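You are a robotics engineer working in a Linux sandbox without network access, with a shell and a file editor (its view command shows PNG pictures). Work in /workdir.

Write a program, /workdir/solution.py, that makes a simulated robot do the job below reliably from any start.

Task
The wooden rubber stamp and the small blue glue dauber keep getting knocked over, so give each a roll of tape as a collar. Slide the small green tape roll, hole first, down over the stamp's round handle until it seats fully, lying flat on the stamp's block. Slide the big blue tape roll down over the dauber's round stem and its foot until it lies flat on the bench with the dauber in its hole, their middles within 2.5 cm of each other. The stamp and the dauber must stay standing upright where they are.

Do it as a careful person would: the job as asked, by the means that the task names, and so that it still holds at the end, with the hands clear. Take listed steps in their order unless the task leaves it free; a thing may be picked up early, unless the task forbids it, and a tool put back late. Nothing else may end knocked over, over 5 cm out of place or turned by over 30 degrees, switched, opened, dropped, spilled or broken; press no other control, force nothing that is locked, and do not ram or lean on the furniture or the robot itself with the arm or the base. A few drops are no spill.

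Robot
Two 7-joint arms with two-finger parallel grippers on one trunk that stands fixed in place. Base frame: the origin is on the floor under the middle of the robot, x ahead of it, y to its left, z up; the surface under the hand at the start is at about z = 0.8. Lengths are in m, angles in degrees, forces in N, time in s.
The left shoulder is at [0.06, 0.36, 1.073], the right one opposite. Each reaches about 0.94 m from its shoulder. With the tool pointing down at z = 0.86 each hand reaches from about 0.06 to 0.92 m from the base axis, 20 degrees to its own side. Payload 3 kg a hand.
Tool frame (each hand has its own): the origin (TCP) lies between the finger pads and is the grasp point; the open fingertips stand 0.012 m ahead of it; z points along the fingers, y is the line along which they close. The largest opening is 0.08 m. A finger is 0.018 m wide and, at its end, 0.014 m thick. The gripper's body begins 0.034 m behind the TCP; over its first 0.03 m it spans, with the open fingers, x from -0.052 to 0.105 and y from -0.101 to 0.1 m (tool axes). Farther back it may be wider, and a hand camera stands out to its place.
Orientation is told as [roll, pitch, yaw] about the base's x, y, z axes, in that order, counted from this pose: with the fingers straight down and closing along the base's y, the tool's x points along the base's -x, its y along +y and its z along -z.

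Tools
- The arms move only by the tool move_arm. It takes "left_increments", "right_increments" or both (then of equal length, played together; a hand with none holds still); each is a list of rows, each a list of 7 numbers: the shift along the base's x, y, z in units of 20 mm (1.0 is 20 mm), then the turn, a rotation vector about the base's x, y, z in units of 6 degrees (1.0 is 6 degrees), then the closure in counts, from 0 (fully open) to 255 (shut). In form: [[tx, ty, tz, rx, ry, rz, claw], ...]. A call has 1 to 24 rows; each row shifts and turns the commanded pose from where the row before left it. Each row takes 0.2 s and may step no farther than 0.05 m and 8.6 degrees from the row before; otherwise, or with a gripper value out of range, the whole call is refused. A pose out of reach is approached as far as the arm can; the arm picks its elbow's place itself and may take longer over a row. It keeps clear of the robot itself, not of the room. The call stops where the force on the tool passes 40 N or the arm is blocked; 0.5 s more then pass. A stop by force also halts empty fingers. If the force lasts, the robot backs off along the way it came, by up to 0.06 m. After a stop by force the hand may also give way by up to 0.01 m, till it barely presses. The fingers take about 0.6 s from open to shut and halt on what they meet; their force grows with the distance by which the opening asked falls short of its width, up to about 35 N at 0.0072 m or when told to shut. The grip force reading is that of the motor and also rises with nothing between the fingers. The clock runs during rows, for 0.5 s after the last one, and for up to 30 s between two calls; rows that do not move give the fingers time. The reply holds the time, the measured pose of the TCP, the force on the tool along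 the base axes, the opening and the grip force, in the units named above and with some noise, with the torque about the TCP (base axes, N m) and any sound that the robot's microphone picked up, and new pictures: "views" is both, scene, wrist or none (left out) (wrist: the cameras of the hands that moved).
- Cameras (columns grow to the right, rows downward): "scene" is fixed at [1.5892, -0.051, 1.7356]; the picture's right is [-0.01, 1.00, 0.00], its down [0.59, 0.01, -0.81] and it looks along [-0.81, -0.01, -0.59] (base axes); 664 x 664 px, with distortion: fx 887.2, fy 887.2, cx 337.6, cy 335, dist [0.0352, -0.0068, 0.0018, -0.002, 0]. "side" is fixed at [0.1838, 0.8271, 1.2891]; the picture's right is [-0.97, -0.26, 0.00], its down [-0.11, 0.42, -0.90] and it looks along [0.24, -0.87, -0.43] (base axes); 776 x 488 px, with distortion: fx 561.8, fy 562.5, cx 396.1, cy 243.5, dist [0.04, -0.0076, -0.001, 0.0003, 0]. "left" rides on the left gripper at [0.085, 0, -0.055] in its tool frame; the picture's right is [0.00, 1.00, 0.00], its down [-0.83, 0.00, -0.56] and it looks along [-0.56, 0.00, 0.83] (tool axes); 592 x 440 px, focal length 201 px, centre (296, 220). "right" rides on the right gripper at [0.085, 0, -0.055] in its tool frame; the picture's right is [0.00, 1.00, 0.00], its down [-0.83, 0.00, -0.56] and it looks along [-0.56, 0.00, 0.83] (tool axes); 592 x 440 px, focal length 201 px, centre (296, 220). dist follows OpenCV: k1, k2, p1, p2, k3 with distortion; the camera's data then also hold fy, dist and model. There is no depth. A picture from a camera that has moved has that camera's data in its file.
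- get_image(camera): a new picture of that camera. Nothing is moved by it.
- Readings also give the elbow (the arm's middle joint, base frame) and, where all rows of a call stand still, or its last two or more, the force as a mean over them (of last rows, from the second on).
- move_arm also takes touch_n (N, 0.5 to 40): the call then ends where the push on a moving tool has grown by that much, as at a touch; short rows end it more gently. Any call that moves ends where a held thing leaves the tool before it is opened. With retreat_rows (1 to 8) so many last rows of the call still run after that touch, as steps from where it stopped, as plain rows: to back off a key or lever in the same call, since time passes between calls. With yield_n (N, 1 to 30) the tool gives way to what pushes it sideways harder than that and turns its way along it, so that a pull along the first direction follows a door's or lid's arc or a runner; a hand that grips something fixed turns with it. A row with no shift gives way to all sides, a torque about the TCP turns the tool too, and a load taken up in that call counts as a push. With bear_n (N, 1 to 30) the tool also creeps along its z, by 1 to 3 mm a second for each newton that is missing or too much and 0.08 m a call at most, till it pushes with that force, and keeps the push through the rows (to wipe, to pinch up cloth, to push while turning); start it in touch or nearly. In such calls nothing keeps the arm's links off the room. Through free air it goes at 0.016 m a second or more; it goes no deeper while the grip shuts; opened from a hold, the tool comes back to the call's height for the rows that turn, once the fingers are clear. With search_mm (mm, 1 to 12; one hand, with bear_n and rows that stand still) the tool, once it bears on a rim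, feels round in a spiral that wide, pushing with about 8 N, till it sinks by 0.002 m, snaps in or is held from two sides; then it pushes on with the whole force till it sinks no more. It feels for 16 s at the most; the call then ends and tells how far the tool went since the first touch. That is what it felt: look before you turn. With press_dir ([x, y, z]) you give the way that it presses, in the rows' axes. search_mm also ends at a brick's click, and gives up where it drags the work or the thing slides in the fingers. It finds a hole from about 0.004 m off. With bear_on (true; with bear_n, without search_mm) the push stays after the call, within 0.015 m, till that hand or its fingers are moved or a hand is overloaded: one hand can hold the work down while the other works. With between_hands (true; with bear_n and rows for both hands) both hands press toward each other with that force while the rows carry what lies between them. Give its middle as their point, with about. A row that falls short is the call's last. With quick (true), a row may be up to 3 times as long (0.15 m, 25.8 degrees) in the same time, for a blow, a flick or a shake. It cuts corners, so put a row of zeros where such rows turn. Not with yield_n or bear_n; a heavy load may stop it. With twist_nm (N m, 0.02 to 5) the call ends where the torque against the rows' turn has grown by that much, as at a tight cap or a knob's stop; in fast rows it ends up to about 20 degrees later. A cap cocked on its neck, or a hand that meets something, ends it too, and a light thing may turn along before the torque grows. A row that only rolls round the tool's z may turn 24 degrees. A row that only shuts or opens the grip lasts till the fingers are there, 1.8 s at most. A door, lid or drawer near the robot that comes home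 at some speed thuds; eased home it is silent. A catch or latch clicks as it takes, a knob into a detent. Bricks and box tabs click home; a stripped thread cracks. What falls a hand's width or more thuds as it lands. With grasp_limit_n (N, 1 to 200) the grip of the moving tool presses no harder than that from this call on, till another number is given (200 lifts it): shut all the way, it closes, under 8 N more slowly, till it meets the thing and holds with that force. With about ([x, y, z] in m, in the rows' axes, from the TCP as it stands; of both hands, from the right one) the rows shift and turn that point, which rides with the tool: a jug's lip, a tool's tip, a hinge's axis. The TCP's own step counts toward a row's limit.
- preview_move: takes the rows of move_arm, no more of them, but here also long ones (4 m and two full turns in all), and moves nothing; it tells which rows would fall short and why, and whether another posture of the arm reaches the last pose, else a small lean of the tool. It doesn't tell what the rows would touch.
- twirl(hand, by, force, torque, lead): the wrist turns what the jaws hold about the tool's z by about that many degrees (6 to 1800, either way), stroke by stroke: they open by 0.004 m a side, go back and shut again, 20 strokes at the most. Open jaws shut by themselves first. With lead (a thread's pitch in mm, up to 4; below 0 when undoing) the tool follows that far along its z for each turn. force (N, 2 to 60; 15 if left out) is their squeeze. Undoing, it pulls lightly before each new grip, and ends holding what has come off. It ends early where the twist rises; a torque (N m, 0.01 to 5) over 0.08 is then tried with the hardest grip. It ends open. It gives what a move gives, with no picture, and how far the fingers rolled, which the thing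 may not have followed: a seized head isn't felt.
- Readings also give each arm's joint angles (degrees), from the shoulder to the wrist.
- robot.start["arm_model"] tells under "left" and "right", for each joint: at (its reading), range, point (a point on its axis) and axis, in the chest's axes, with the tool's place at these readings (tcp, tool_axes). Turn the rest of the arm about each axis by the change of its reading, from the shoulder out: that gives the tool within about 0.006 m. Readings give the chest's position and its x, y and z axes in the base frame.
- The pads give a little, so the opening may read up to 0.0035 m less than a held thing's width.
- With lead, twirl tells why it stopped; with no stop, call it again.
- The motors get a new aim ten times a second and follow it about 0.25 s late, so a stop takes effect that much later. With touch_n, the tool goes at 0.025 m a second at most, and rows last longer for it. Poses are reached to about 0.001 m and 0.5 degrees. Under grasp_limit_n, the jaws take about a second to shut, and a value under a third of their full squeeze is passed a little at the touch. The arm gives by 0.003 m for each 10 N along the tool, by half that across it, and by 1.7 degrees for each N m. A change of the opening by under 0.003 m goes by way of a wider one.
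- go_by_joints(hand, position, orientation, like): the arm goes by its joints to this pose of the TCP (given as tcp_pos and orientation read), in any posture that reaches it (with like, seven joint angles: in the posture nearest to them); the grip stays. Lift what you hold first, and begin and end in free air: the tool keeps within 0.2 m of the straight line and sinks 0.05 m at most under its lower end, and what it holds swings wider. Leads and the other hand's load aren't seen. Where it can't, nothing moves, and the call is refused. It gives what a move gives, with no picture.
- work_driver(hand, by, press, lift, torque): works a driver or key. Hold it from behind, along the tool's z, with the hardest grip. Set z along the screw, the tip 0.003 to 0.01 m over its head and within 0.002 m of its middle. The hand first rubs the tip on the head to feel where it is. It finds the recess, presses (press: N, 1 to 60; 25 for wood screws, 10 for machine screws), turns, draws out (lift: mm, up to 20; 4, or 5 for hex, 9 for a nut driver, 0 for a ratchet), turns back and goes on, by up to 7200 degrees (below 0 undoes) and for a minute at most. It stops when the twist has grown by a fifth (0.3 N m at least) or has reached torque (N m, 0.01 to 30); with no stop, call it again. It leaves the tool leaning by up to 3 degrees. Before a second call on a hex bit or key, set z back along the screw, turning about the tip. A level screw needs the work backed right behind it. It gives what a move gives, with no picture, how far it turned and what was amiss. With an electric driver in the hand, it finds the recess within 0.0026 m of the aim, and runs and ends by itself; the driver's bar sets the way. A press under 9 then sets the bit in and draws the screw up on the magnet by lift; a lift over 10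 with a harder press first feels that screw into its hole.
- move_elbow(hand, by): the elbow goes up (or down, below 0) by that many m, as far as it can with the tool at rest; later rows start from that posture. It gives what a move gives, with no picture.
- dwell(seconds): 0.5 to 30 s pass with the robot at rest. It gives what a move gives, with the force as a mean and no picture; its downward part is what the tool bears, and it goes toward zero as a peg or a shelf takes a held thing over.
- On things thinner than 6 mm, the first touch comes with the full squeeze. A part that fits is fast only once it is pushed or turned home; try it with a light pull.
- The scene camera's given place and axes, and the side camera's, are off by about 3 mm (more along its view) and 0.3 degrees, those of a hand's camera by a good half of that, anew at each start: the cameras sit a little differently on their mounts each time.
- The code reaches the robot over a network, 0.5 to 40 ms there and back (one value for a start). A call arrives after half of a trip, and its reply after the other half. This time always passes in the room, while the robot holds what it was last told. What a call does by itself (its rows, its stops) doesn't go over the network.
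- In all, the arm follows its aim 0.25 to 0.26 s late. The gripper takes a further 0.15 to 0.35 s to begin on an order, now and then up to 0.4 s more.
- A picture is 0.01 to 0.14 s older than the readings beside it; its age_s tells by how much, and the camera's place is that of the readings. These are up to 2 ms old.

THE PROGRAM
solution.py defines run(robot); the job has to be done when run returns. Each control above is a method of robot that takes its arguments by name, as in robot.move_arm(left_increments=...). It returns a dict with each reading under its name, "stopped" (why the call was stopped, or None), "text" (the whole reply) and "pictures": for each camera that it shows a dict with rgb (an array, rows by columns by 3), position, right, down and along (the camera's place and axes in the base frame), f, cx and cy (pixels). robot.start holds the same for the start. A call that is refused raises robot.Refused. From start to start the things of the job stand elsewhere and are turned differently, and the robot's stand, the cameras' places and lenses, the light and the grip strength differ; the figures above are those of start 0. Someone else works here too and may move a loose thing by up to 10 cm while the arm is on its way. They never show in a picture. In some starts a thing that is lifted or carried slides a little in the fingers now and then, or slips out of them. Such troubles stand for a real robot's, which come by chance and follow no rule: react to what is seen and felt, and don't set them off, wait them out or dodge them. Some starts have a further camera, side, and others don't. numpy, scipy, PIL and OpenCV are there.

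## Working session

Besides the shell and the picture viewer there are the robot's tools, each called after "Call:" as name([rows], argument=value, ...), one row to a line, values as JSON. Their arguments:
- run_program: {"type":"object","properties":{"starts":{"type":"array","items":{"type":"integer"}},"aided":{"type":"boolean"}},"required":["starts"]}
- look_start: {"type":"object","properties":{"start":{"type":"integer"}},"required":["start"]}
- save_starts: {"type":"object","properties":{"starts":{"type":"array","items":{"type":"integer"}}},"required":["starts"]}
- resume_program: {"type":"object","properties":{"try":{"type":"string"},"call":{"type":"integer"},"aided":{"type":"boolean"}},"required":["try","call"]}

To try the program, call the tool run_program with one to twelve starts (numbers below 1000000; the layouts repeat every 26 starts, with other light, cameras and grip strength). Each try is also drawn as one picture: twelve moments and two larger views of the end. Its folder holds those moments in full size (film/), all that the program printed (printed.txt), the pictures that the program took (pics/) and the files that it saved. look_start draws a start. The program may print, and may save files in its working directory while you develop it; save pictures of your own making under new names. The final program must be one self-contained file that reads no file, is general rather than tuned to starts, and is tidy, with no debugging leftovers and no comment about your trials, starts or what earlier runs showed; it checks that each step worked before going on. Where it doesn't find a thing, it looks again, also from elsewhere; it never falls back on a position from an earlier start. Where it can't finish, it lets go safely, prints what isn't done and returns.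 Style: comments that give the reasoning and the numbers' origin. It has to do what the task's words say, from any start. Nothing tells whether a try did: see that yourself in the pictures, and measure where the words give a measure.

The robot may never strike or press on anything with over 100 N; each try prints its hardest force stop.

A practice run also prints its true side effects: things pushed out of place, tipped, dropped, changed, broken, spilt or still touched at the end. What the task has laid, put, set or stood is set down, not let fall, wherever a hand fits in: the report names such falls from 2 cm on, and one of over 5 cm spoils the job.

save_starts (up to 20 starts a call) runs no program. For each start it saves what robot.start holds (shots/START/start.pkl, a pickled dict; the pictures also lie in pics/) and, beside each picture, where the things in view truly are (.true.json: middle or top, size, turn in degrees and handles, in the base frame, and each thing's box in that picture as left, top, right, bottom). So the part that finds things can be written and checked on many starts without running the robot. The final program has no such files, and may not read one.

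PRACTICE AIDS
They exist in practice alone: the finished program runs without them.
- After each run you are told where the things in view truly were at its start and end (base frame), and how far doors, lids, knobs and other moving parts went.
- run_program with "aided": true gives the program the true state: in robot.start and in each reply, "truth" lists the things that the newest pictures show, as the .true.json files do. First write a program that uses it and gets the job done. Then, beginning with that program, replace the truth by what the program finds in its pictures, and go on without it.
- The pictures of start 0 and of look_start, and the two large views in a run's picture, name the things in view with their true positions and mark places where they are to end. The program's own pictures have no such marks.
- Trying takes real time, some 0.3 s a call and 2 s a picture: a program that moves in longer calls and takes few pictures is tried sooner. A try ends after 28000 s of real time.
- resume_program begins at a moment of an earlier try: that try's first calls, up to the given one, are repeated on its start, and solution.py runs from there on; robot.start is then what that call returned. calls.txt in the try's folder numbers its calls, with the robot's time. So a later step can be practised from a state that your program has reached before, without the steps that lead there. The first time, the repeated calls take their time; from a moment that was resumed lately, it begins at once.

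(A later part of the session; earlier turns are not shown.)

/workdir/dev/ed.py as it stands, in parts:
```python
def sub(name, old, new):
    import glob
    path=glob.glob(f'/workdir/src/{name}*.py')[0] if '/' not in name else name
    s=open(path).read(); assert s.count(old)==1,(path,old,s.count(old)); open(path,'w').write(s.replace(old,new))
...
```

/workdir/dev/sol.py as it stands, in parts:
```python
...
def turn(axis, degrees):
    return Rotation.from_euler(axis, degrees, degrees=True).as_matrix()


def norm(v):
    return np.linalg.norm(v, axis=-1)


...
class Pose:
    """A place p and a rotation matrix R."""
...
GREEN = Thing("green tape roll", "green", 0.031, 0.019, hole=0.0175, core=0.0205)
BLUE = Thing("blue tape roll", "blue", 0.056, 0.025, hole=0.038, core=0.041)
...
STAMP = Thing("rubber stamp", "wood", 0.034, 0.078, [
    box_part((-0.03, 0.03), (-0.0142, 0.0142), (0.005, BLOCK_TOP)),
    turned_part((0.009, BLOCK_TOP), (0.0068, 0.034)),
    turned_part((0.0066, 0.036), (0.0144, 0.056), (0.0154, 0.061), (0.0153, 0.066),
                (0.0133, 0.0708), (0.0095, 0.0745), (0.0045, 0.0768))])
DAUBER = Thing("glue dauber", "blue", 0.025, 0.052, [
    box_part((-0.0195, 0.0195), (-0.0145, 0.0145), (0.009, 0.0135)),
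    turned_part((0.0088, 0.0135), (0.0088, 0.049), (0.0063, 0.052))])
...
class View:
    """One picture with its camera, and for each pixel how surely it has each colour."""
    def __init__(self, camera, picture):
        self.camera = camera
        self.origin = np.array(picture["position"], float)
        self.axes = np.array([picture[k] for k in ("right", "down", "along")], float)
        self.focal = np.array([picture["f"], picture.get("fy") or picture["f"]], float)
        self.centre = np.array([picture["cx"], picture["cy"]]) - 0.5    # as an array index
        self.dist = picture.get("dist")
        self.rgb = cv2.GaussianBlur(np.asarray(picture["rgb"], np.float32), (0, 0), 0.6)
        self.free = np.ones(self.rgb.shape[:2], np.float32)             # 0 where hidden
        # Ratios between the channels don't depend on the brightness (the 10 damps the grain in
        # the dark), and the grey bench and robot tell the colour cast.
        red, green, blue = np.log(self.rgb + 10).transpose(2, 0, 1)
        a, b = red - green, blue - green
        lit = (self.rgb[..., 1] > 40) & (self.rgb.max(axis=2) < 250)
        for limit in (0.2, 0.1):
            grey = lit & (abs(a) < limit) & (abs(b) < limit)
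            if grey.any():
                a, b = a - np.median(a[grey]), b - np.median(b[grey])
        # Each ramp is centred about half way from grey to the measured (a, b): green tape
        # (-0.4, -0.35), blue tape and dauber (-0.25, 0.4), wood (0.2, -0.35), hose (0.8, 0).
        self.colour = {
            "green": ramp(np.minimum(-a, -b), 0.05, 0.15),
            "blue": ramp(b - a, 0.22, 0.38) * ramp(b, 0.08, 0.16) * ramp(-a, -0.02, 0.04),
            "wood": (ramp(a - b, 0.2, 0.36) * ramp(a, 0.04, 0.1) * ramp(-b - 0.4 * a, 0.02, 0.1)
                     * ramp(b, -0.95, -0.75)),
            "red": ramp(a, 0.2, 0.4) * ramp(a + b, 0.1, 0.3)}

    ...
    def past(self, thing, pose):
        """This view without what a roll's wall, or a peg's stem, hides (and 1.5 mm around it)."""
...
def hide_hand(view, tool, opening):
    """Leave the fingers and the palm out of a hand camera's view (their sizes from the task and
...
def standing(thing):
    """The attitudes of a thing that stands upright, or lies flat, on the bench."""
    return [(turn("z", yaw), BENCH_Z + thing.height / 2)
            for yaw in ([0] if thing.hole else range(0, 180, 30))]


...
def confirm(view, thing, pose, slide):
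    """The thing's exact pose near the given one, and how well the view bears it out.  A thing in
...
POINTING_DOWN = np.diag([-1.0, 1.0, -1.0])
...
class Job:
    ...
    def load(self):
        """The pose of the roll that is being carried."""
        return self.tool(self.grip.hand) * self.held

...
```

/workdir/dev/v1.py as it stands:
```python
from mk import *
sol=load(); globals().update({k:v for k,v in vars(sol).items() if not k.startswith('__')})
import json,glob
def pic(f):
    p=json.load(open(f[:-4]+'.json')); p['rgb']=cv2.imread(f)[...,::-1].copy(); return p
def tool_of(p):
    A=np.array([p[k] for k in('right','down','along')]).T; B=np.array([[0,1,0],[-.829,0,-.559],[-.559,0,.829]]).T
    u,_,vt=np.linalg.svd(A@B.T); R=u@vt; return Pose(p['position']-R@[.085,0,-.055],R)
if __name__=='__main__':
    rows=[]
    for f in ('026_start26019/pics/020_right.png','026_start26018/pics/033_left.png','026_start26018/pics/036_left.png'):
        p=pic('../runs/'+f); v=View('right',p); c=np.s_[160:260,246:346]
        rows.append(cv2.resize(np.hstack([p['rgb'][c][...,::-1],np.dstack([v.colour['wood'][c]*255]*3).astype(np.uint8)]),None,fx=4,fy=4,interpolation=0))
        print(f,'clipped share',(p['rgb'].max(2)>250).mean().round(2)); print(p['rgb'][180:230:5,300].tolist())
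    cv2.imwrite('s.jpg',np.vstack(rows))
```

```bash
cd /workdir; sed -n 290,385p src/e_job.py; cat src/c_bench.py
```

```text
        """Take a thing's exact pose from a close view; gives how far it is from where it was."""
        before = self.where[thing]
        pose, score = confirm(view, thing, before, 0.015)
        # A thing in deep shadow scores less; that does if it only bears out what is known.
        if score > (CLEARLY if norm(pose.p - before.p) > 0.003 else SURE[thing]):
            self.where[thing] = pose
        elif not self.spot(thing, [view], standing(thing) + [(before.R, before(thing.middle)[2])]):
            self.missing.add(thing)
            raise Setback(f"the {thing.name} is not where it was seen")
        return norm(self.where[thing](thing.middle) - before(thing.middle))

    def measure_neighbours(self, roll, view):
        """Take better poses of the other things that a close view happens to show well."""
        for thing, before in self.where.items():
            if thing is not roll and norm(before.p - view.origin) < 0.3:
                pose, score = confirm(view, thing, before, 0.015)
                if score > CLEARLY:
                    self.where[thing] = pose

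    def measure_lying(self, roll, view):
        """Like measure, for a roll under the hand.  If it lies flat on the bench, it also shows by
        how much the hand's camera errs in height.  The error sideways cancels, as the same camera
        measures the held roll and the peg."""
        before, moved = self.where[roll], self.measure(roll, view)
        pose = self.where[roll] = unspun(roll, self.where[roll], before.R)
        error = UP * (BENCH_Z - pose.p[2])
        if pose.tilt < 3 and norm(error) < 0.009:
            self.mount[view.camera] += error @ self.tool(view.camera).R
            self.where[roll] = Pose(pose.p + error)
        return moved

    def see_hold(self):
        """Measure how the roll now sits in the fingers.  Gives the view past the roll."""
        hand, roll = self.grip.hand, self.grip.roll
        view = self.view(hand)
        pose, score = confirm(view, roll, self.load(), 0.015)
        if score < SURE[roll]:
            self.feel_hold(in_doubt=True)
            self.put_down()
            raise Setback(f"the {roll.name} no longer sat in the fingers as it was taken")
        self.held = self.tool(hand).inverse() * pose
        return view.past(roll, pose)

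    # ----- choosing

    def collar_options(self, grip, held, peg, yaws):
        """How the grip may bring its roll onto the peg, as (cost, yaw, gap), the cheapest first."""
        planner = self.planner(grip.hand, [grip.roll, peg], other_arm=False)
        lookout = self.where[peg].p + (grip.roll.radius + PAST_ROLL) * heading(yaws)
        risk, options = planner.drop_risk(lookout), []
        for gap, extra in GAP_COSTS.items():
            if not options or extra < cheapest(options)[0]:
                gap = max(gap, grip.early)
                ways = [collar_way(grip.roll, held, peg, self.where[peg], yaw, gap) for yaw in yaws]
                costs = extra + risk + planner.rate_visits(ways, hand_balls(grip.hand, grip.loose))
                options += zip(costs, yaws, itertools.repeat(gap))
        return sorted(options)

    def best_approach(self, grip, held, peg, yaw_step):
        """The cost, the yaw and the lookout with which the grip best sees the peg and then brings
        its roll onto it.  Other yaws are tried as long as one could still be clearly cheaper."""
        yaws = self.arms[grip.hand].yaws(self.where[peg].p, yaw_step)
        options, best = self.collar_options(grip, held, peg, yaws), (IMPOSSIBLE, None, None)
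        while options and options[0][0] < best[0] - 1:
            cost, yaw, gap = options[0]
            above = collar_way(grip.roll, held, peg, self.where[peg], yaw, gap)[0]
            extra, lookout = self.best_stance(grip.hand, lookouts(grip.roll, above))
            if extra < IMPOSSIBLE:                  # the room on the way down matters more
                best = cheapest([best, (cost + extra / 3, yaw, lookout)])
            options = [option for option in options if abs(option[1] - yaw) > 20]
        return best

    def pick_costs(self, grip, yaws):
        return self.planner(grip.hand, [grip.roll], other_arm=False).rate_visits(
            [grip.pick_way(self.where[grip.roll], yaw) for yaw in yaws],
            hand_balls(grip.hand, grip.opening))

    def choose_grip(self, roll, peg, fetch_cost):
        """The grip and yaw with the most room, both at the roll and later at the peg, and their
        cost at the roll.  If fetching the roll to a freer place first saves more than fetch_cost,
        the grip is the easiest one for that."""
        options, least_later = [], IMPOSSIBLE
        grips = [grip for hand in HANDS for grip in grips_for(roll, hand, self.where[roll].tilt)]
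        for grip in sorted(grips, key=lambda grip: grip.cost):
            if options and grip.cost > cheapest(options)[0]:
                break
            later = grip.cost
            if later < IMPOSSIBLE:
                later += self.best_approach(grip, grip.held, peg, 5)[0]
                later += 3 * len(self.snags[grip.hand])     # each speaks for the other hand
            least_later = min(least_later, later)
            yaws = self.arms[grip.hand].yaws(self.where[roll].p, 15)
            cost, yaw = cheapest(zip(self.pick_costs(grip, yaws), yaws))
            if cost < IMPOSSIBLE:
                options.append((cost + min(later, IMPOSSIBLE), cost, grip, yaw))
        if not options or min(grip.cost for grip in grips) < IMPOSSIBLE <= least_later:
# ---------------------------------------------------------------------------------------------
# The bench.  Its equipment is bolted down, so one plan of it, triangulated from pictures, serves
# once the bench has been found.  The plan has its origin on the bench's top under the press, x
# towards the back wall and y along the bench, away from the press.
# ---------------------------------------------------------------------------------------------

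BENCH_TOP = ((-0.441, 0.415), (-0.237, 0.973), (-0.8, 0.0))
FIXED_BOXES = [                                             # spans in x, y and z
    ((0.40, 0.50), (-0.30, 0.98), (0, 1.0)),                # back wall
    ((0.068, 0.098), (0.049, 0.079), (0, 0.15)),            # the press's rear post,
    ((-0.098, -0.068), (-0.079, -0.049), (0, 0.15)),        # front post
    ((-0.036, 0.141), (-0.18, 0.044), (0, 0.065)),          # and table
    ((0.153, 0.285), (-0.14, 0.102), (0, 0.066)),           # the bins' legs
    ((0.161, 0.285), (-0.14, 0.102), (0, 0.10)),            # and the bins
    ((-0.159, -0.099), (-0.03, -0.006), (0, 0.042)),        # the clamp's block,
    ((-0.159, -0.099), (-0.006, 0.03), (0, 0.005)),         # plate
    ((-0.15, -0.10), (-0.19, -0.09), (0, 0.005)),           # and feet
    ((-0.058, 0.42), (-0.33, -0.15), (0, 0.13)),            # the feeder
    ((-0.142, -0.03), (-0.33, -0.22), (0, 0.09)),           # and its hopper
    ((-0.172, -0.14), (-0.295, -0.265), (0, 1.0)),          # post at the bench's end
    ((-0.235, -0.19), (-0.325, -0.28), (-0.1, 1.0)),        # hanging cable
    ((-0.20, 0.42), (-1.2, -0.32), (-0.8, 1.0)),            # the machine beside the bench
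    ((0.10, 0.19), (0.277, 0.58), (0, 0.048)),              # the valve box
    ((0.14, 0.185), (0.297, 0.56), (0, 0.112)),             # and its levers
    ((0.24, 0.40), (0.19, 0.97), (0, 0.08))]                # odds and ends along the wall
FIXED_RODS = [                                              # (from, to, radius)
    ((0, 0, 0.16), (0, 0, 0.30), 0.014),                    # the press's cylinder,
    ((0.089, 0.07, 0.159), (-0.089, -0.07, 0.159), 0.014),  # crossbar
    ((0, 0, 0.138), (0, 0, 0.155), 0.036),                  # and platen
    ((-0.124, -0.069, 0.031), (-0.126, -0.195, 0.032), 0.011),      # the clamp's cylinder,
    ((-0.111, 0.016, 0), (-0.111, 0.016, 0.137), 0.007),            # air pipe
    ((-0.111, 0.016, 0.124), (-0.111, -0.10, 0.127), 0.006),        # and blue hoses
    ((-0.111, -0.071, 0.127), (-0.115, -0.093, 0.055), 0.005),
    ((-0.112, -0.09, 0.058), (-0.11, -0.19, 0.058), 0.011),
    ((-0.09, -0.105, 0.124), (-0.051, -0.11, 0.03), 0.015)]
RED_HOSE = np.array([                                       # 6 mm thick, and in the way
    (-0.007, 0.02, 0.274), (-0.019, 0.045, 0.274), (-0.021, 0.088, 0.269), (-0.022, 0.112, 0.257),
    (-0.021, 0.133, 0.23), (-0.021, 0.143, 0.195), (-0.021, 0.145, 0.163), (-0.018, 0.136, 0.101),
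    (-0.015, 0.137, 0.077), (-0.008, 0.144, 0.05), (0.002, 0.153, 0.032), (0.017, 0.164, 0.019),
    (0.039, 0.182, 0.007), (0.072, 0.21, 0.003), (0.1, 0.227, 0.003), (0.187, 0.246, 0.004)])
LEVER_KNOBS = {"red": (0.165, 0.428, 0.09), "blue": (0.165, 0.488, 0.09),
               "green": (0.165, 0.548, 0.09)}
# The row of trays is loose and is found by itself.  Each entry is a middle, counted from that of
# the blue parts box, a size, and the colour seen from above; later entries lie in earlier ones.
TRAYS = [
    ((0, 0), (0.135, 0.25, 0.045), "blue"),
    ((0, -0.057), (0.095, 0.095, 0.04), "wood"), ((0, 0.057), (0.095, 0.095, 0.04), "wood"),
    ((-0.005, 0.21), (0.125, 0.125, 0.018), "green"), ((-0.005, 0.21), (0.08, 0.08, 0.013), "wood"),
    ((-0.015, 0.35), (0.1, 0.1, 0.012), "wood"), ((-0.02, 0.485), (0.1, 0.1, 0.012), "wood"),
    ((0.123, 0.035), (0.085, 0.085, 0.03), None), ((0.12, 0.335), (0.07, 0.11, 0.03), "wood"),
    ((0.13, 0.475), (0.1, 0.1, 0.03), None)]
TRAYS_AT = np.array([-0.08, 0.355, 0.0])    # about where that row stands in the plan


def find_trays(views):
    """The pose of the row of trays, from a top view of the colours in centimetre cells."""
    cells = np.stack(np.meshgrid(np.arange(-0.4, 1.9, 0.01), np.arange(-1.4, 1.4, 0.01),
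                                 BENCH_Z + 0.025, indexing="ij"), -1)[:, :, 0]
    pixels = [view.project(cells)[0] for view in views]
    seen = sum(sample(view.free, uv) for view, uv in zip(views, pixels)) + 0.5
    colours = ("blue", "green", "wood")
    tops = [sum(sample(view.colour[c] * view.free, uv) for view, uv in zip(views, pixels)) / seen
            for c in colours]
    half = 58
    window = np.stack(np.meshgrid(*[np.arange(-half, half + 1) * 0.01] * 2, indexing="ij"), -1)

    def best_at(yaw):
        local = window @ turn("z", yaw)[:2, :2]
        drawn = np.full(local.shape[:2], -1)
        for middle, size, colour in TRAYS:
            if colour:
                drawn[(2 * abs(local - middle) < size[:2]).all(-1)] = colours.index(colour)
        near = cv2.dilate(np.uint8(drawn >= 0), np.ones((7, 7))) > 0
        score = 0
        for index, top in enumerate(tops):
            inside, around = drawn == index, near & (drawn != index)
            stencil = np.float32(inside / inside.sum() - around / around.sum())
            score = score + cv2.matchTemplate(top, stencil, cv2.TM_CCORR) / len(tops)
        i, j = np.unravel_index(score.argmax(), score.shape)
        return score[i, j], yaw, *cells[i + half, j + half, :2]

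    rough = max(best_at(yaw) for yaw in range(-90, 91, 6))[1]
    score, yaw, x, y = max(best_at(rough + change) for change in range(-4, 5))
    return Pose([x, y, BENCH_Z], turn("z", yaw)), score


def find_plan(views, trays):
    """The pose of the bench's plan: near where the trays put it, the one that lays the red hose
    and the valves' knobs on small marks of their colours in the pictures."""
    hose = np.vstack([np.linspace(a, b, 4, endpoint=False) for a, b in zip(RED_HOSE, RED_HOSE[1:])])
    marks = [("red", hose, 1.0)] + [(colour, [at], 0.15) for colour, at in LEVER_KNOBS.items()]
    gaps = {}
    for view, colour in itertools.product(views, LEVER_KNOBS):
        small = cv2.morphologyEx(view.colour[colour], cv2.MORPH_TOPHAT, np.ones((21, 21)))
        gaps[view, colour] = cv2.distanceTransform(np.uint8(small < 0.3), cv2.DIST_L2, 3)
    plan = trays * Pose(-TRAYS_AT)
    for step, counts in ((0.008, (5, 10, 4)), (0.003, (4, 4, 4)), (0.001, (4, 4, 4))):
        trials = [plan * Pose([i * step, j * step, 0], turn("z", k * step * 150))
                  for i, j, k in itertools.product(*[range(-n, n + 1) for n in counts])]
        score = 0
        for colour, points, weight in marks:
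            points = np.array([trial(points) for trial in trials])
            for view in views:
                uv, scale = view.project(points)
                gap = sample(gaps[view, colour], uv, 1e6) / abs(scale)
                score = score + weight * ramp(gap, 0.008 + step, 0).mean(axis=1)
        plan = trials[int(np.argmax(score))]
    return plan, score.max()


class Solid:
    """A box of these half sizes, or if round a cylinder along the pose's z."""

    def __init__(self, pose, half, round=False):
        self.pose, self.half, self.corner = pose, np.array(half), half[0] if round else 0.0

    def distance(self, points):
        x, y, z = np.moveaxis(abs((points - self.pose.p) @ self.pose.R) - self.half, -1, 0)

        def beyond(a, b):
            return np.where((a > 0) & (b > 0), np.sqrt(a * a + b * b), np.maximum(a, b))
        return beyond(beyond(x + self.corner, y + self.corner) - self.corner, z)


def upright_on(axis):
    """The least rotation that takes z to the axis or its opposite, whichever points upward."""
    axis = axis / norm(axis) * (1 if axis[2] >= 0 else -1)
    return Rotation.from_quat([*np.cross(UP, axis), 1 + axis[2]]).as_matrix()


def unspun(roll, pose, like):
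    """A roll is the same however it is spun or flipped.  Of its equal poses, this is the one that
    is nearest to the rotation like."""
    R = like @ upright_on(like.T @ pose.R[:, 2])
    return Pose(pose(roll.middle) - R @ roll.middle, R)


def box(frame, spans):
    return Solid(frame * Pose(np.mean(spans, axis=1)), np.ptp(spans, axis=1) / 2)


def rod(a, b, radius):
    return Solid(Pose((a + b) / 2, upright_on(b - a)), (radius, radius, norm(b - a) / 2), True)


def solids_of(thing, pose, margin):
    """The thing as an obstacle; a peg is its stem and its foot, down to the bench."""
    stem = rod(pose.p, pose(UP * (thing.height + margin)), thing.parts[-1][:, 0].max() + margin)
    x, y, z = thing.parts[0].max(axis=0) + margin
    return [stem] if thing.hole else [stem, box(pose, ((-x, x), (-y, y), (0, z)))]


def distance(solids, points):
    nearest = np.ones(np.shape(points)[:-1])
    for solid in solids:
        nearest = np.minimum(nearest, solid.distance(points))
    return nearest


class Bench:
    """Where the bench is, and what stands on it apart from the four things."""

    def __init__(self, plan, trays):
        self.plan, self.trays = plan, trays
        self.top = box(plan, BENCH_TOP)
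        self.clutter = [box(plan, spans) for spans in FIXED_BOXES]
        self.clutter += [rod(plan(a), plan(b), radius) for a, b, radius in FIXED_RODS]
        self.clutter += [rod(plan(a), plan(b), 0.003) for a, b in zip(RED_HOSE, RED_HOSE[1:])]
        self.clutter += [Solid(trays * Pose([*middle, size[2] / 2]), np.array(size) / 2, not colour)
                         for middle, size, colour in TRAYS]

    def inward(self, points):
        """How far inside the bench's edge the points are, seen from above."""
        return (self.top.half - abs(self.top.pose.inverse()(points)))[..., :2].min(axis=-1)


def sightings(view, thing, bench, attitudes):
    """The best few poses of the thing in one view.  attitudes lists the ways in which it may lie,
    each as its rotation and the height of its middle."""
    marked = (view.colour[thing.colour] * view.free)[::2, ::2] > 0.6
    pixels, found = np.argwhere(marked)[:, ::-1] * 2.0, []
    for R, height in attitudes:
        # Within a cell of 4 cm a thing looks much the same, so one silhouette slides over it.
        places = view.on_level(pixels, height)
        places = places[bench.inward(places) > -0.02, :2] / 0.04
        cells = np.unique(np.round(places * 2), axis=0) / 2
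        for cell in np.unique(np.vstack([np.floor(cells), np.ceil(cells)]), axis=0):
            pose = Pose(np.r_[cell * 0.04, height] - R @ thing.middle, R)
            score, pose, in_view = match(view, thing, pose, 0.03)
            found.append((score * min(1, 0.4 + in_view), pose))
    best = []
    for score, pose in sorted(found, key=lambda entry: -entry[0]):
        middle = pose(thing.middle)
        if score < 0.3 or len(best) == 5:
            break
        if (all(norm(middle - other(thing.middle)) > 0.025 for other in best)
                and bench.inward(middle) > 0 and distance(bench.clutter, middle) > 0):
            best.append(pose)
    return best


def standing(thing):
    """The attitudes of a thing that stands upright, or lies flat, on the bench."""
    return [(turn("z", yaw), BENCH_Z + thing.height / 2)
            for yaw in ([0] if thing.hole else range(0, 180, 30))]


def tumbled(roll):
    """The attitudes of a roll that has fallen: flat on something, leaning, or on its edge."""
    attitudes = [(np.eye(3), BENCH_Z + roll.height / 2 + z) for z in (0.02, 0.045)]
    for tilt, yaws in ((25, range(0, 360, 60)), (55, range(0, 360, 45)), (90, range(0, 180, 20))):
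        sine, cosine = np.sin(np.radians(tilt)), np.cos(np.radians(tilt))
        height = BENCH_Z + roll.radius * sine + roll.height / 2 * cosine
        attitudes += [(turn("ZY", (yaw, tilt)), height) for yaw in yaws]
    return attitudes


def confirm(view, thing, pose, slide):
    """The thing's exact pose near the given one, and how well the view bears it out.  A thing in
    plain view scores 0.6 to 0.95; other things of its colour seldom reach 0.35."""
    score, pose, in_view = match(view, thing, pose, slide)
    if score < 0.2:
        return pose, 0.0
    # A roll's outline tells its height and tilt once its radius spans some 20 pixels.
    large = view.project(pose.p)[1] * thing.radius > 20
    if thing.hole and (large or pose.tilt > 10):
        pose, share = fit([view], thing, pose, 0.02 if large else 0.004, 20)
    else:
        pose, share = fit([view], thing, pose, 0.001)
    score, _, in_view = match(view, thing, pose, 0)
    return pose, score * share * min(1, 0.3 + in_view)


def find(views, thing, bench, attitudes, last=None):
    """The likeliest pose of the thing (or None), scored by the best view and half the next.  Far
    from its last known pose, a likeness is more probably something else."""
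    found = [(None, 0.0)]
    for view in views:
        for pose in sightings(view, thing, bench, attitudes):
            pose, score = confirm(view, thing, pose, 0)
            if score < 0.2 or distance(bench.clutter, pose(UP * 0.008)) < -0.008 * bool(thing.hole):
                continue
            votes = [(view, pose, score)] + [(other, *confirm(other, thing, pose, 0.015))
                                             for other in views if other is not view]
            scores = sorted([score for _, _, score in votes] + [0])
            _, pose, _ = max((vote for vote in votes if vote[2] > 0.75 * scores[-1]),
                             key=lambda vote: vote[0].project(vote[1].p)[1])      # the closest view
            astray = ramp(norm(pose.p - last.p), 0.15, 0.4) if last else 0
            found.append((pose, scores[-1] + 0.5 * scores[-2] - 0.2 * astray))
    return max(found, key=lambda entry: entry[1])
```

```bash
cd /workdir; cat dev/mk.py dev/ed.py dev/build.py; ls runs/026_start26019 runs/026_start26019/pics | head -120; cat runs/026_start26019/printed.txt; ls shots/0 shots/0/pics
```

```text
import glob,sys,types
def source(): return ''.join(open(f).read() for f in sorted(glob.glob('/workdir/src/*.py')))
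def load():
    open('/workdir/dev/sol.py','w').write(source())
    import sol; return sol
def sub(name, old, new):
    import glob
    path=glob.glob(f'/workdir/src/{name}*.py')[0] if '/' not in name else name
    s=open(path).read(); assert s.count(old)==1,(path,old,s.count(old)); open(path,'w').write(s.replace(old,new))
def between(name, a, b, new):
    import glob
    path=glob.glob(f'/workdir/src/{name}*.py')[0]
    s=open(path).read(); assert s.count(a)==1,(a,s.count(a)); i=s.index(a); j=s.index(b,i) if b else len(s)
    open(path,'w').write(s[:i]+new+s[j:])
from mk import *
s=source()
if 'final' not in sys.argv:
    s+=open('/workdir/dev/wrap.py').read()
    for f in sys.argv[1:]: s+=open(f).read()
open('/workdir/solution.py','w').write(s); compile(s,'solution.py','exec'); print(len(source().splitlines()),'lines')
runs/026_start26019:
calls.txt
film
film.png
pics
printed.txt
solution.py

runs/026_start26019/pics:
000_left.json
000_left.png
000_right.json
000_right.png
000_scene.json
000_scene.png
000_side.json
000_side.png
008_right.json
008_right.png
010_right.json
010_right.png
013_right.json
013_right.png
017_right.json
017_right.png
020_right.json
020_right.png
021_scene.json
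021_scene.png
022_right.json
022_right.png
023_left.json
023_left.png
024_side.json
024_side.png
025_right.json
025_right.png
027_right.json
027_right.png
028_scene.json
028_scene.png
029_right.json
029_right.png
030_left.json
030_left.png
031_side.json
031_side.png
032_right.json
032_right.png
034_right.json
034_right.png
035_scene.json
035_scene.png
036_right.json
036_right.png
037_left.json
037_left.png
038_side.json
038_side.png
050_right.json
050_right.png
053_right.json
053_right.png
055_right.json
055_right.png
060_right.json
060_right.png
062_right.json
062_right.png
063_scene.json
063_scene.png
064_right.json
064_right.png
065_left.json
065_left.png
066_side.json
066_side.png
067_right.json
067_right.png
069_right.json
069_right.png
070_scene.json
070_scene.png
071_right.json
071_right.png
072_left.json
072_left.png
073_side.json
073_side.png
074_right.json
074_right.png
076_right.json
076_right.png
077_scene.json
077_scene.png
078_right.json
078_right.png
079_left.json
079_left.png
080_side.json
080_side.png
092_right.json
092_right.png
094_right.json
094_right.png
097_right.json
097_right.png
101_right.json
101_right.png
104_right.json
104_right.png
105_scene.json
105_scene.png
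106_right.json
106_right.png
107_left.json
107_left.png
108_side.json
108_side.png
109_right.json
Setback: the rubber stamp is not where it was seen.
Setback: the rubber stamp is not where it was seen.
Setback: the rubber stamp is not where it was seen.
Setback: the rubber stamp is not where it was seen.
Setback: the rubber stamp is not where it was seen.
Setback: the rubber stamp is not where it was seen.
Setback: the rubber stamp is not where it was seen.
Setback: the rubber stamp is not where it was seen.
Setback: the rubber stamp is not where it was seen.
Setback: the rubber stamp is not where it was seen.
Setback: the rubber stamp is not where it was seen.
Setback: the rubber stamp is not where it was seen.
NOT DONE: the green tape roll around the rubber stamp.
Done: the blue tape roll around the glue dauber.
shots/0:
pics
start.pkl

shots/0/pics:
000_left.json
000_left.png
000_left.true.json
000_right.json
000_right.png
000_right.true.json
000_scene.json
000_scene.png
000_scene.true.json
000_side.json
000_side.png
000_side.true.json
```

```bash
cd /workdir/dev; cat > v2.py <<'E'
import cv2,numpy as np,glob,json
rows=[]
for f in sorted(glob.glob('../shots/*/pics/000_*.png')+glob.glob('../runs/02[1-6]_*/pics/000_*.png')+glob.glob('../runs/014_*/pics/000_*.png')):
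    im=cv2.imread(f)[...,::-1]
    rows.append(((im.max(2)>250).mean(),np.median(im[...,1]),f))
rows.sort()
for r in rows[-25:]: print('%.2f %.0f %s'%r)
print()
for r in sorted(rows,key=lambda r:r[1])[:10]: print('%.2f %.0f %s'%r)
print(len(rows))
ims=[cv2.resize(cv2.imread('../runs/026_start26019/pics/'+f),(592,440)) for f in ('020_right.png','008_right.png','021_scene.png','025_right.png')]
cv2.imwrite('s.jpg',np.vstack([np.hstack(ims[:2]),np.hstack(ims[2:])]))
E
python3 v2.py
```

```text
0.10 148 ../shots/53/pics/000_scene.png
0.10 165 ../shots/46/pics/000_scene.png
0.10 161 ../runs/021_start205/pics/000_scene.png
0.11 154 ../runs/014_start109/pics/000_right.png
0.12 147 ../runs/026_start26023/pics/000_right.png
0.12 164 ../shots/47/pics/000_left.png
0.12 164 ../runs/021_start210/pics/000_left.png
0.13 143 ../shots/20/pics/000_right.png
0.13 127 ../shots/71/pics/000_scene.png
0.13 168 ../runs/021_start202/pics/000_side.png
0.13 168 ../runs/022_start202/pics/000_side.png
0.13 168 ../runs/024_start202/pics/000_side.png
0.13 162 ../shots/31/pics/000_right.png
0.14 154 ../runs/024_start12/pics/000_scene.png
0.14 154 ../shots/12/pics/000_scene.png
0.15 166 ../runs/014_start108/pics/000_right.png
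0.15 140 ../runs/025_start212/pics/000_right.png
0.15 145 ../shots/26/pics/000_right.png
0.15 162 ../shots/21/pics/000_right.png
0.16 146 ../shots/45/pics/000_right.png
0.18 172 ../shots/34/pics/000_scene.png
0.20 193 ../shots/72/pics/000_side.png
0.21 146 ../shots/52/pics/000_right.png
0.23 174 ../runs/025_start220/pics/000_left.png
0.58 240 ../runs/026_start26019/pics/000_right.png

0.00 84 ../shots/16/pics/000_left.png
0.00 85 ../runs/021_start209/pics/000_right.png
0.00 85 ../shots/11/pics/000_side.png
0.00 86 ../shots/0/pics/000_right.png
0.00 87 ../runs/026_start26018/pics/000_side.png
0.00 89 ../shots/1/pics/000_right.png
0.01 89 ../shots/37/pics/000_right.png
0.00 90 ../runs/026_start26001/pics/000_right.png
0.00 90 ../shots/55/pics/000_right.png
0.00 90 ../runs/014_start19/pics/000_right.png
520
```

View /workdir/dev/s.jpg

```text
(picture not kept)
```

```bash
cd /workdir/dev; cat wrap.py; cat x25.py; python3 - <<'E'
from ed import *
sub('b','''        # Each ramp is centred''','''        # Where the red is burnt out, a comes out too low.  Of the things, only wood gets so bright.
        a = np.where(self.rgb[..., 0] > 245, np.maximum(a, 0.2), a)
        # Each ramp is centred''')
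E
python3 v1.py; cat ../shots/0/pics/000_scene.true.json | head -c 900
```

```text
# ===== practice wrapper =====
import pickle as _pk, time as _tm, traceback as _tb
_run=run; _LOG=[]; _PICS=[]
def _f(x):
    if isinstance(x,Pose): return 'P%s/t%.0f'%(np.round(x.p,4).tolist(),x.tilt)
    if isinstance(x,Thing): return x.name.split()[0]
    if isinstance(x,View): return 'V'+x.camera+str(getattr(x,'n',''))
    if isinstance(x,Grip): return f'Grip({x.hand},{np.degrees(np.arctan2(-x.tool.R[0,2],-x.tool.R[2,2])):.0f},w{x.width*1e3:.0f})'
    if isinstance(x,np.ndarray): return str(np.round(x if x.ndim==1 else x.reshape(-1,x.shape[-1])[-1],4 if x.shape[-1]==3 else 3).tolist())
    if isinstance(x,(list,tuple)): return '('+','.join(_f(y) for y in x)+')' if len(x)<5 else '[%d]'%len(x)
    if isinstance(x,(float,np.floating)): return '%.4g'%x
    if isinstance(x,(Job,Planner,Bench,dict)): return ''
    return str(x)[:90]
def _trace(owner,name,extra=None):
    f=getattr(owner,name,None)
    if f is None: return
    def g(*a,**k):
        t0=_tm.process_time(); r='EXC'
        try: r=f(*a,**k); return r
        except Exception as e: r='EXC '+str(e); raise
        finally: _LOG.append(f"{_J[0].reading['t'] if _J else 0:6.1f} {name} {' '.join(_f(x) for x in a)} -> {_f(r)} {extra(*a) if extra else ''}"+(f" [{_tm.process_time()-t0:.1f}s]" if _tm.process_time()-t0>1 else ''))
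    setattr(owner,name,g)
_J=[]
_oi=Job.__init__
def _init(s,r): _oi(s,r); _J[:]=[s]
Job.__init__=_init
_ov=Job.view
def _view(s,c,p=None):
    p=p or s.robot.get_image(camera=c)['pictures'][c]; v=_ov(s,c,p); v.n=len(_PICS)
    _PICS.append((f"t{s.reading['t']}",c,p,{**{k:x for k,x in s.reading.items() if k!='pictures'},'mount':{h:m.copy() for h,m in s.mount.items()}})); return v
Job.view=_view
_trace(Job,'move',lambda s,h,st,*a:f"err{np.round((s.tool(h).p-np.array(st)[-1][:3])*1e3,1).tolist()} F{s.reading[h+'_force']} o{s.opening(h)} {[v for k,v in s.reading.items() if 'sound' in k or 'heard' in k] or ''}")
_trace(Job,'set_jaws',lambda s,h,o:f"o{s.opening(h)} {s.reading[h+'_grip_force']}N F{s.reading[h+'_force']}")
_trace(Job,'measure',lambda s,t,*a:_f(s.where.get(t)))
_trace(Job,'spot',lambda s,t,*a:_f(s.where.get(t)))
_trace(Job,'see_hold',lambda s,*a:_f(s.held)+' '+(_f(s.tool(s.grip.hand)*s.held) if s.grip else ''))
_trace(Job,'is_collared',lambda s,r,*a:_f(s.where.get(r)))
for _n in ('choose_grip','look_at','locate','put_down','best_stance'): _trace(Job,_n)
_trace(Planner,'route')
import sys as _sy
def _tf(name,callers):
    f=globals()[name]
    def g(*a,**k):
        r=f(*a,**k); c=_sy._getframe(1).f_code.co_name
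        if c in callers: _LOG.append(f"         .{name} {_f(a[0]) if isinstance(a[0],View) else ''} {_f(a[1]) if len(a)>1 and isinstance(a[1],Thing) else ''} {_f(r)}")
        return r
    globals()[name]=g
_C=('measure','see_hold','is_collared','put_on','survey','spot','<genexpr>','pick','resurvey')
for _n in ('confirm','match','glimpse','find','find_trays','find_plan'): _tf(_n,_C)
_ob=Job.collar_options
def _bcw(s,*a):
    r=_ob(s,*a)
    if s.grip: _LOG.append('         .plan '+_f(r[0]))
    return r
Job.collar_options=_bcw
_os=Job.send
def _send(s,*a,**k):
    r=_os(s,*a,**k)
    r0=r; r=r and (s.reading['stopped'] or 'LEANT')
    if r and ('as much as was asked' not in r or 'leant' in s.reading['text']) or 'sound' in s.reading['text'] or 'heard' in s.reading['text']: _LOG.append('   !! '+str(r)[:75]+' '+str({k:v for k,v in s.reading.items() if k not in ('pictures','text') and not k.startswith(('left','right','chest','stopped'))}))
    return r0
Job.send=_send
def run(robot):
    try: _main(robot) if '_main' in globals() else _run(robot)
    except Exception: print(_tb.format_exc()[-900:]); raise
    finally:
        open('log.txt','w').write('\n'.join(_LOG)+'\n'); _pk.dump(_PICS[:60],open('pics.pkl','wb'))

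_oc=Job.call
def _call(s,c,**k):
    b=s.reading; _oc(s,c,**k)
    if 'by' in k:
        h=k['hand']; print('elbow',b['t'],s.reading['t'],b[h+'_joint angles'],s.reading[h+'_joint angles'],b[h+'_elbow'],s.reading[h+'_elbow'],b[h+'_tcp_pos'],s.reading[h+'_tcp_pos'],s.reading['stopped'],sorted(set(b)^set(s.reading)),s.reading['text'][:200])
Job.call=_call
026_start26019/pics/020_right.png clipped share 0.55
[[252, 252, 166], [255, 255, 184], [255, 255, 208], [255, 255, 191], [254, 252, 167], [255, 233, 149], [249, 188, 121], [182, 138, 98], [213, 163, 117], [252, 194, 134]]
026_start26018/pics/033_left.png clipped share 0.0
[[122, 120, 118], [128, 127, 124], [64, 62, 61], [118, 115, 112], [30, 29, 27], [117, 115, 112], [107, 105, 103], [113, 110, 108], [92, 84, 82], [150, 85, 83]]
026_start26018/pics/036_left.png clipped share 0.0
[[170, 133, 92], [171, 133, 87], [157, 119, 75], [122, 90, 53], [107, 83, 58], [98, 73, 47], [111, 84, 58], [134, 105, 77], [150, 117, 85], [134, 125, 116]]
{"time_s": 0.0, "things": [{"name": "insulating tape", "centre": [0.525, -0.312, 0.809], "size": [0.062, 0.062, 0.019], "yaw": -166.0, "tilt": 0, "foot_top_z": [0.8, 0.819], "box": [156, 393, 195, 428]}, {"name": "rubber stamp", "centre": [0.816, -0.335, 0.839], "size": [0.062, 0.032, 0.078], "yaw": 179.0, "tilt": 0, "foot_top_z": [0.8, 0.878], "handles": [[0.816, -0.335, 0.861]], "box": [104, 518, 129, 532]}, {"name": "masking tape", "centre": [0.431, 0.301, 0.812], "size": [0.112, 0.112, 0.025], "yaw": 124.0, "tilt": 0, "foot_top_z": [0.8, 0.825], "box": [516, 350, 587, 404]}, {"name": "steel bench top", "top": [0.688, -0.075, 0.8], "size": [1.21, 0.856], "yaw": -90.0}, {"name": "cork pad", "centre": [0.631, 0.115, 0.811], "size": [0.086, 0.086, 0.003], "yaw": -90.0, "tilt": 0, "foot_top_z":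 [0.81, 0.813], "box": [420, 439, 483, 481]}, {"name": "cork pad", "centre": [0.632, 0.113, 0.80
```

View /workdir/dev/s.jpg

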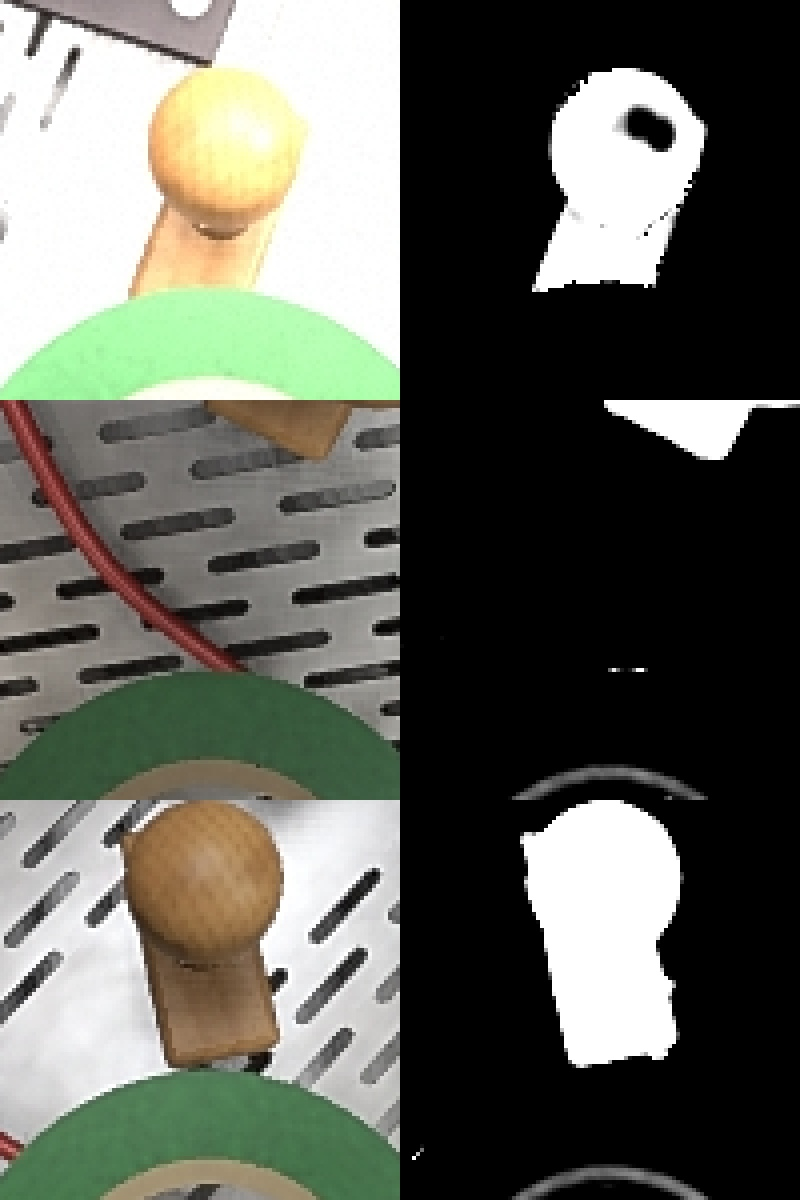

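```bash
cd /workdir/dev; cat > v3.py <<'E'
from v1 import *
import pickle,re,collections
from multiprocessing import Pool
T={'green':GREEN,'blue':BLUE,'rubber':STAMP,'glue':DAUBER}
def expose(p,target,rng):
    if target is None: return p
    q=dict(p); im=np.asarray(p['rgb'],float); q['rgb']=np.clip(np.clip(im*target,0,255)+rng.normal(0,2,im.shape),0,255).astype(np.uint8); return q
LEV=(None,45,65,200,240,280,330)
def one(d):
    P=pickle.load(open(d+'/pics.pkl','rb')); out=[]; rng=np.random.default_rng(0)
    med={}
    for e in P: med.setdefault(e[1],np.median(e[2]['rgb'][...,1]))
    held={}
    for l in open(d+'/log.txt'):
        m=re.search(r'\.confirm V(left|right)(\d+) (\w+) \(P(\[.*\])/t(\d+),([\d.]+)\)',l)
        if not m or int(m[2])>=len(P) or float(m[6])<.55 or int(m[5])>4: continue
        n=int(m[2]); _,c,p,r=P[n]; th=T[m[3]]; pos=eval(m[4])
        tool=Pose(r[c+'_tcp_pos'],turn('xyz',r[c+'_orientation'])@POINTING_DOWN)
        def V(lev):
            v=View(c,expose(p,lev and lev/med[c],rng)); hide_hand(v,tool,r[c+'_opening'])
            if 'mount' in r: v.origin+=tool.R@r['mount'][c]
            return v.past(*held[n]) if n in held and not th.hole else v
        v=V(None)
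        ref,s0=max((confirm(v,th,Pose(pos,R),0.003) for R,_ in standing(th)),key=lambda e:e[1])
        if s0<.55: continue
        for lev in LEV:
            q,s=confirm(V(lev),th,Pose(ref.p+[.004,-.003,0],ref.R),0.015)
            out.append((th.name,lev,s,norm((q.p-ref.p)[:2]),d,n))
        if th.hole: held[n]=(th,ref)
    return out
if __name__=='__main__':
    R=sum(Pool(8).map(one,[f[:-9] for f in glob.glob('../runs/01[34]_*/pics.pkl')]),[])
    g=collections.defaultdict(list)
    for r in R: g[r[0],r[1] or 0].append(r[2:4])
    for k in sorted(g):
        a=np.array(g[k]); print(k,len(a),'score p2/p10/p50',np.percentile(a[:,0],[2,10,50]).round(2),'err mm p50/p90/max',(np.percentile(a[:,1],[50,90,100])*1e3).round(2))
E
nproc; OMP_NUM_THREADS=1 timeout 560 python3 v3.py
```

```text
2
('blue tape roll', 0) 264 score p2/p10/p50 [0.74 0.88 0.96] err mm p50/p90/max [0.01 0.02 0.06]
('blue tape roll', 45) 264 score p2/p10/p50 [0.75 0.88 0.95] err mm p50/p90/max [0.02 0.04 0.07]
('blue tape roll', 65) 264 score p2/p10/p50 [0.74 0.88 0.96] err mm p50/p90/max [0.01 0.03 0.06]
('blue tape roll', 200) 264 score p2/p10/p50 [0.73 0.88 0.96] err mm p50/p90/max [0.03 0.11 0.46]
('blue tape roll', 240) 264 score p2/p10/p50 [0.72 0.85 0.96] err mm p50/p90/max [0.09 0.29 0.81]
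('blue tape roll', 280) 264 score p2/p10/p50 [0.54 0.79 0.95] err mm p50/p90/max [0.18 0.47 0.92]
('blue tape roll', 330) 264 score p2/p10/p50 [0.   0.31 0.86] err mm p50/p90/max [ 0.33  0.71 18.69]
('glue dauber', 0) 27 score p2/p10/p50 [0.74 0.8  0.89] err mm p50/p90/max [0.03 0.16 0.41]
('glue dauber', 45) 27 score p2/p10/p50 [0.46 0.49 0.73] err mm p50/p90/max [0.06 0.16 0.33]
('glue dauber', 65) 27 score p2/p10/p50 [0.6  0.67 0.82] err mm p50/p90/max [0.03 0.14 0.31]
('glue dauber', 200) 27 score p2/p10/p50 [0.77 0.85 0.91] err mm p50/p90/max [0.06 0.25 0.48]
('glue dauber', 240) 27 score p2/p10/p50 [0.79 0.87 0.92] err mm p50/p90/max [0.08 0.27 0.47]
('glue dauber', 280) 27 score p2/p10/p50 [0.56 0.67 0.89] err mm p50/p90/max [0.14 0.26 0.46]
('glue dauber', 330) 27 score p2/p10/p50 [0.44 0.53 0.83] err mm p50/p90/max [0.21 0.39 0.54]
('green tape roll', 0) 248 score p2/p10/p50 [0.76 0.91 0.94] err mm p50/p90/max [0.01 0.05 0.34]
('green tape roll', 45) 248 score p2/p10/p50 [0.74 0.9  0.94] err mm p50/p90/max [0.03 0.11 0.79]
('green tape roll', 65) 248 score p2/p10/p50 [0.75 0.91 0.94] err mm p50/p90/max [0.03 0.1  0.43]
('green tape roll', 200) 248 score p2/p10/p50 [0.76 0.91 0.94] err mm p50/p90/max [0.08 0.46 1.67]
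('green tape roll', 240) 248 score p2/p10/p50 [0.74 0.91 0.94] err mm p50/p90/max [0.16 0.79 2.06]
('green tape roll', 280) 248 score p2/p10/p50 [0.57 0.8  0.93] err mm p50/p90/max [0.23 1.   2.36]
('green tape roll', 330) 248 score p2/p10/p50 [0.23 0.35 0.9 ] err mm p50/p90/max [0.32 1.31 4.42]
('rubber stamp', 0) 26 score p2/p10/p50 [0.87 0.88 0.92] err mm p50/p90/max [0.07 0.12 0.16]
('rubber stamp', 45) 26 score p2/p10/p50 [0.82 0.85 0.9 ] err mm p50/p90/max [0.06 0.13 0.17]
('rubber stamp', 65) 26 score p2/p10/p50 [0.86 0.87 0.91] err mm p50/p90/max [0.08 0.13 0.17]
('rubber stamp', 200) 26 score p2/p10/p50 [0.86 0.88 0.92] err mm p50/p90/max [0.15 0.24 0.38]
('rubber stamp', 240) 26 score p2/p10/p50 [0.64 0.78 0.89] err mm p50/p90/max [0.22 0.49 0.82]
('rubber stamp', 280) 26 score p2/p10/p50 [0.31 0.45 0.73] err mm p50/p90/max [0.29 0.66 1.15]
('rubber stamp', 330) 26 score p2/p10/p50 [0.09 0.14 0.4 ] err mm p50/p90/max [0.43 0.96 3.19]
```

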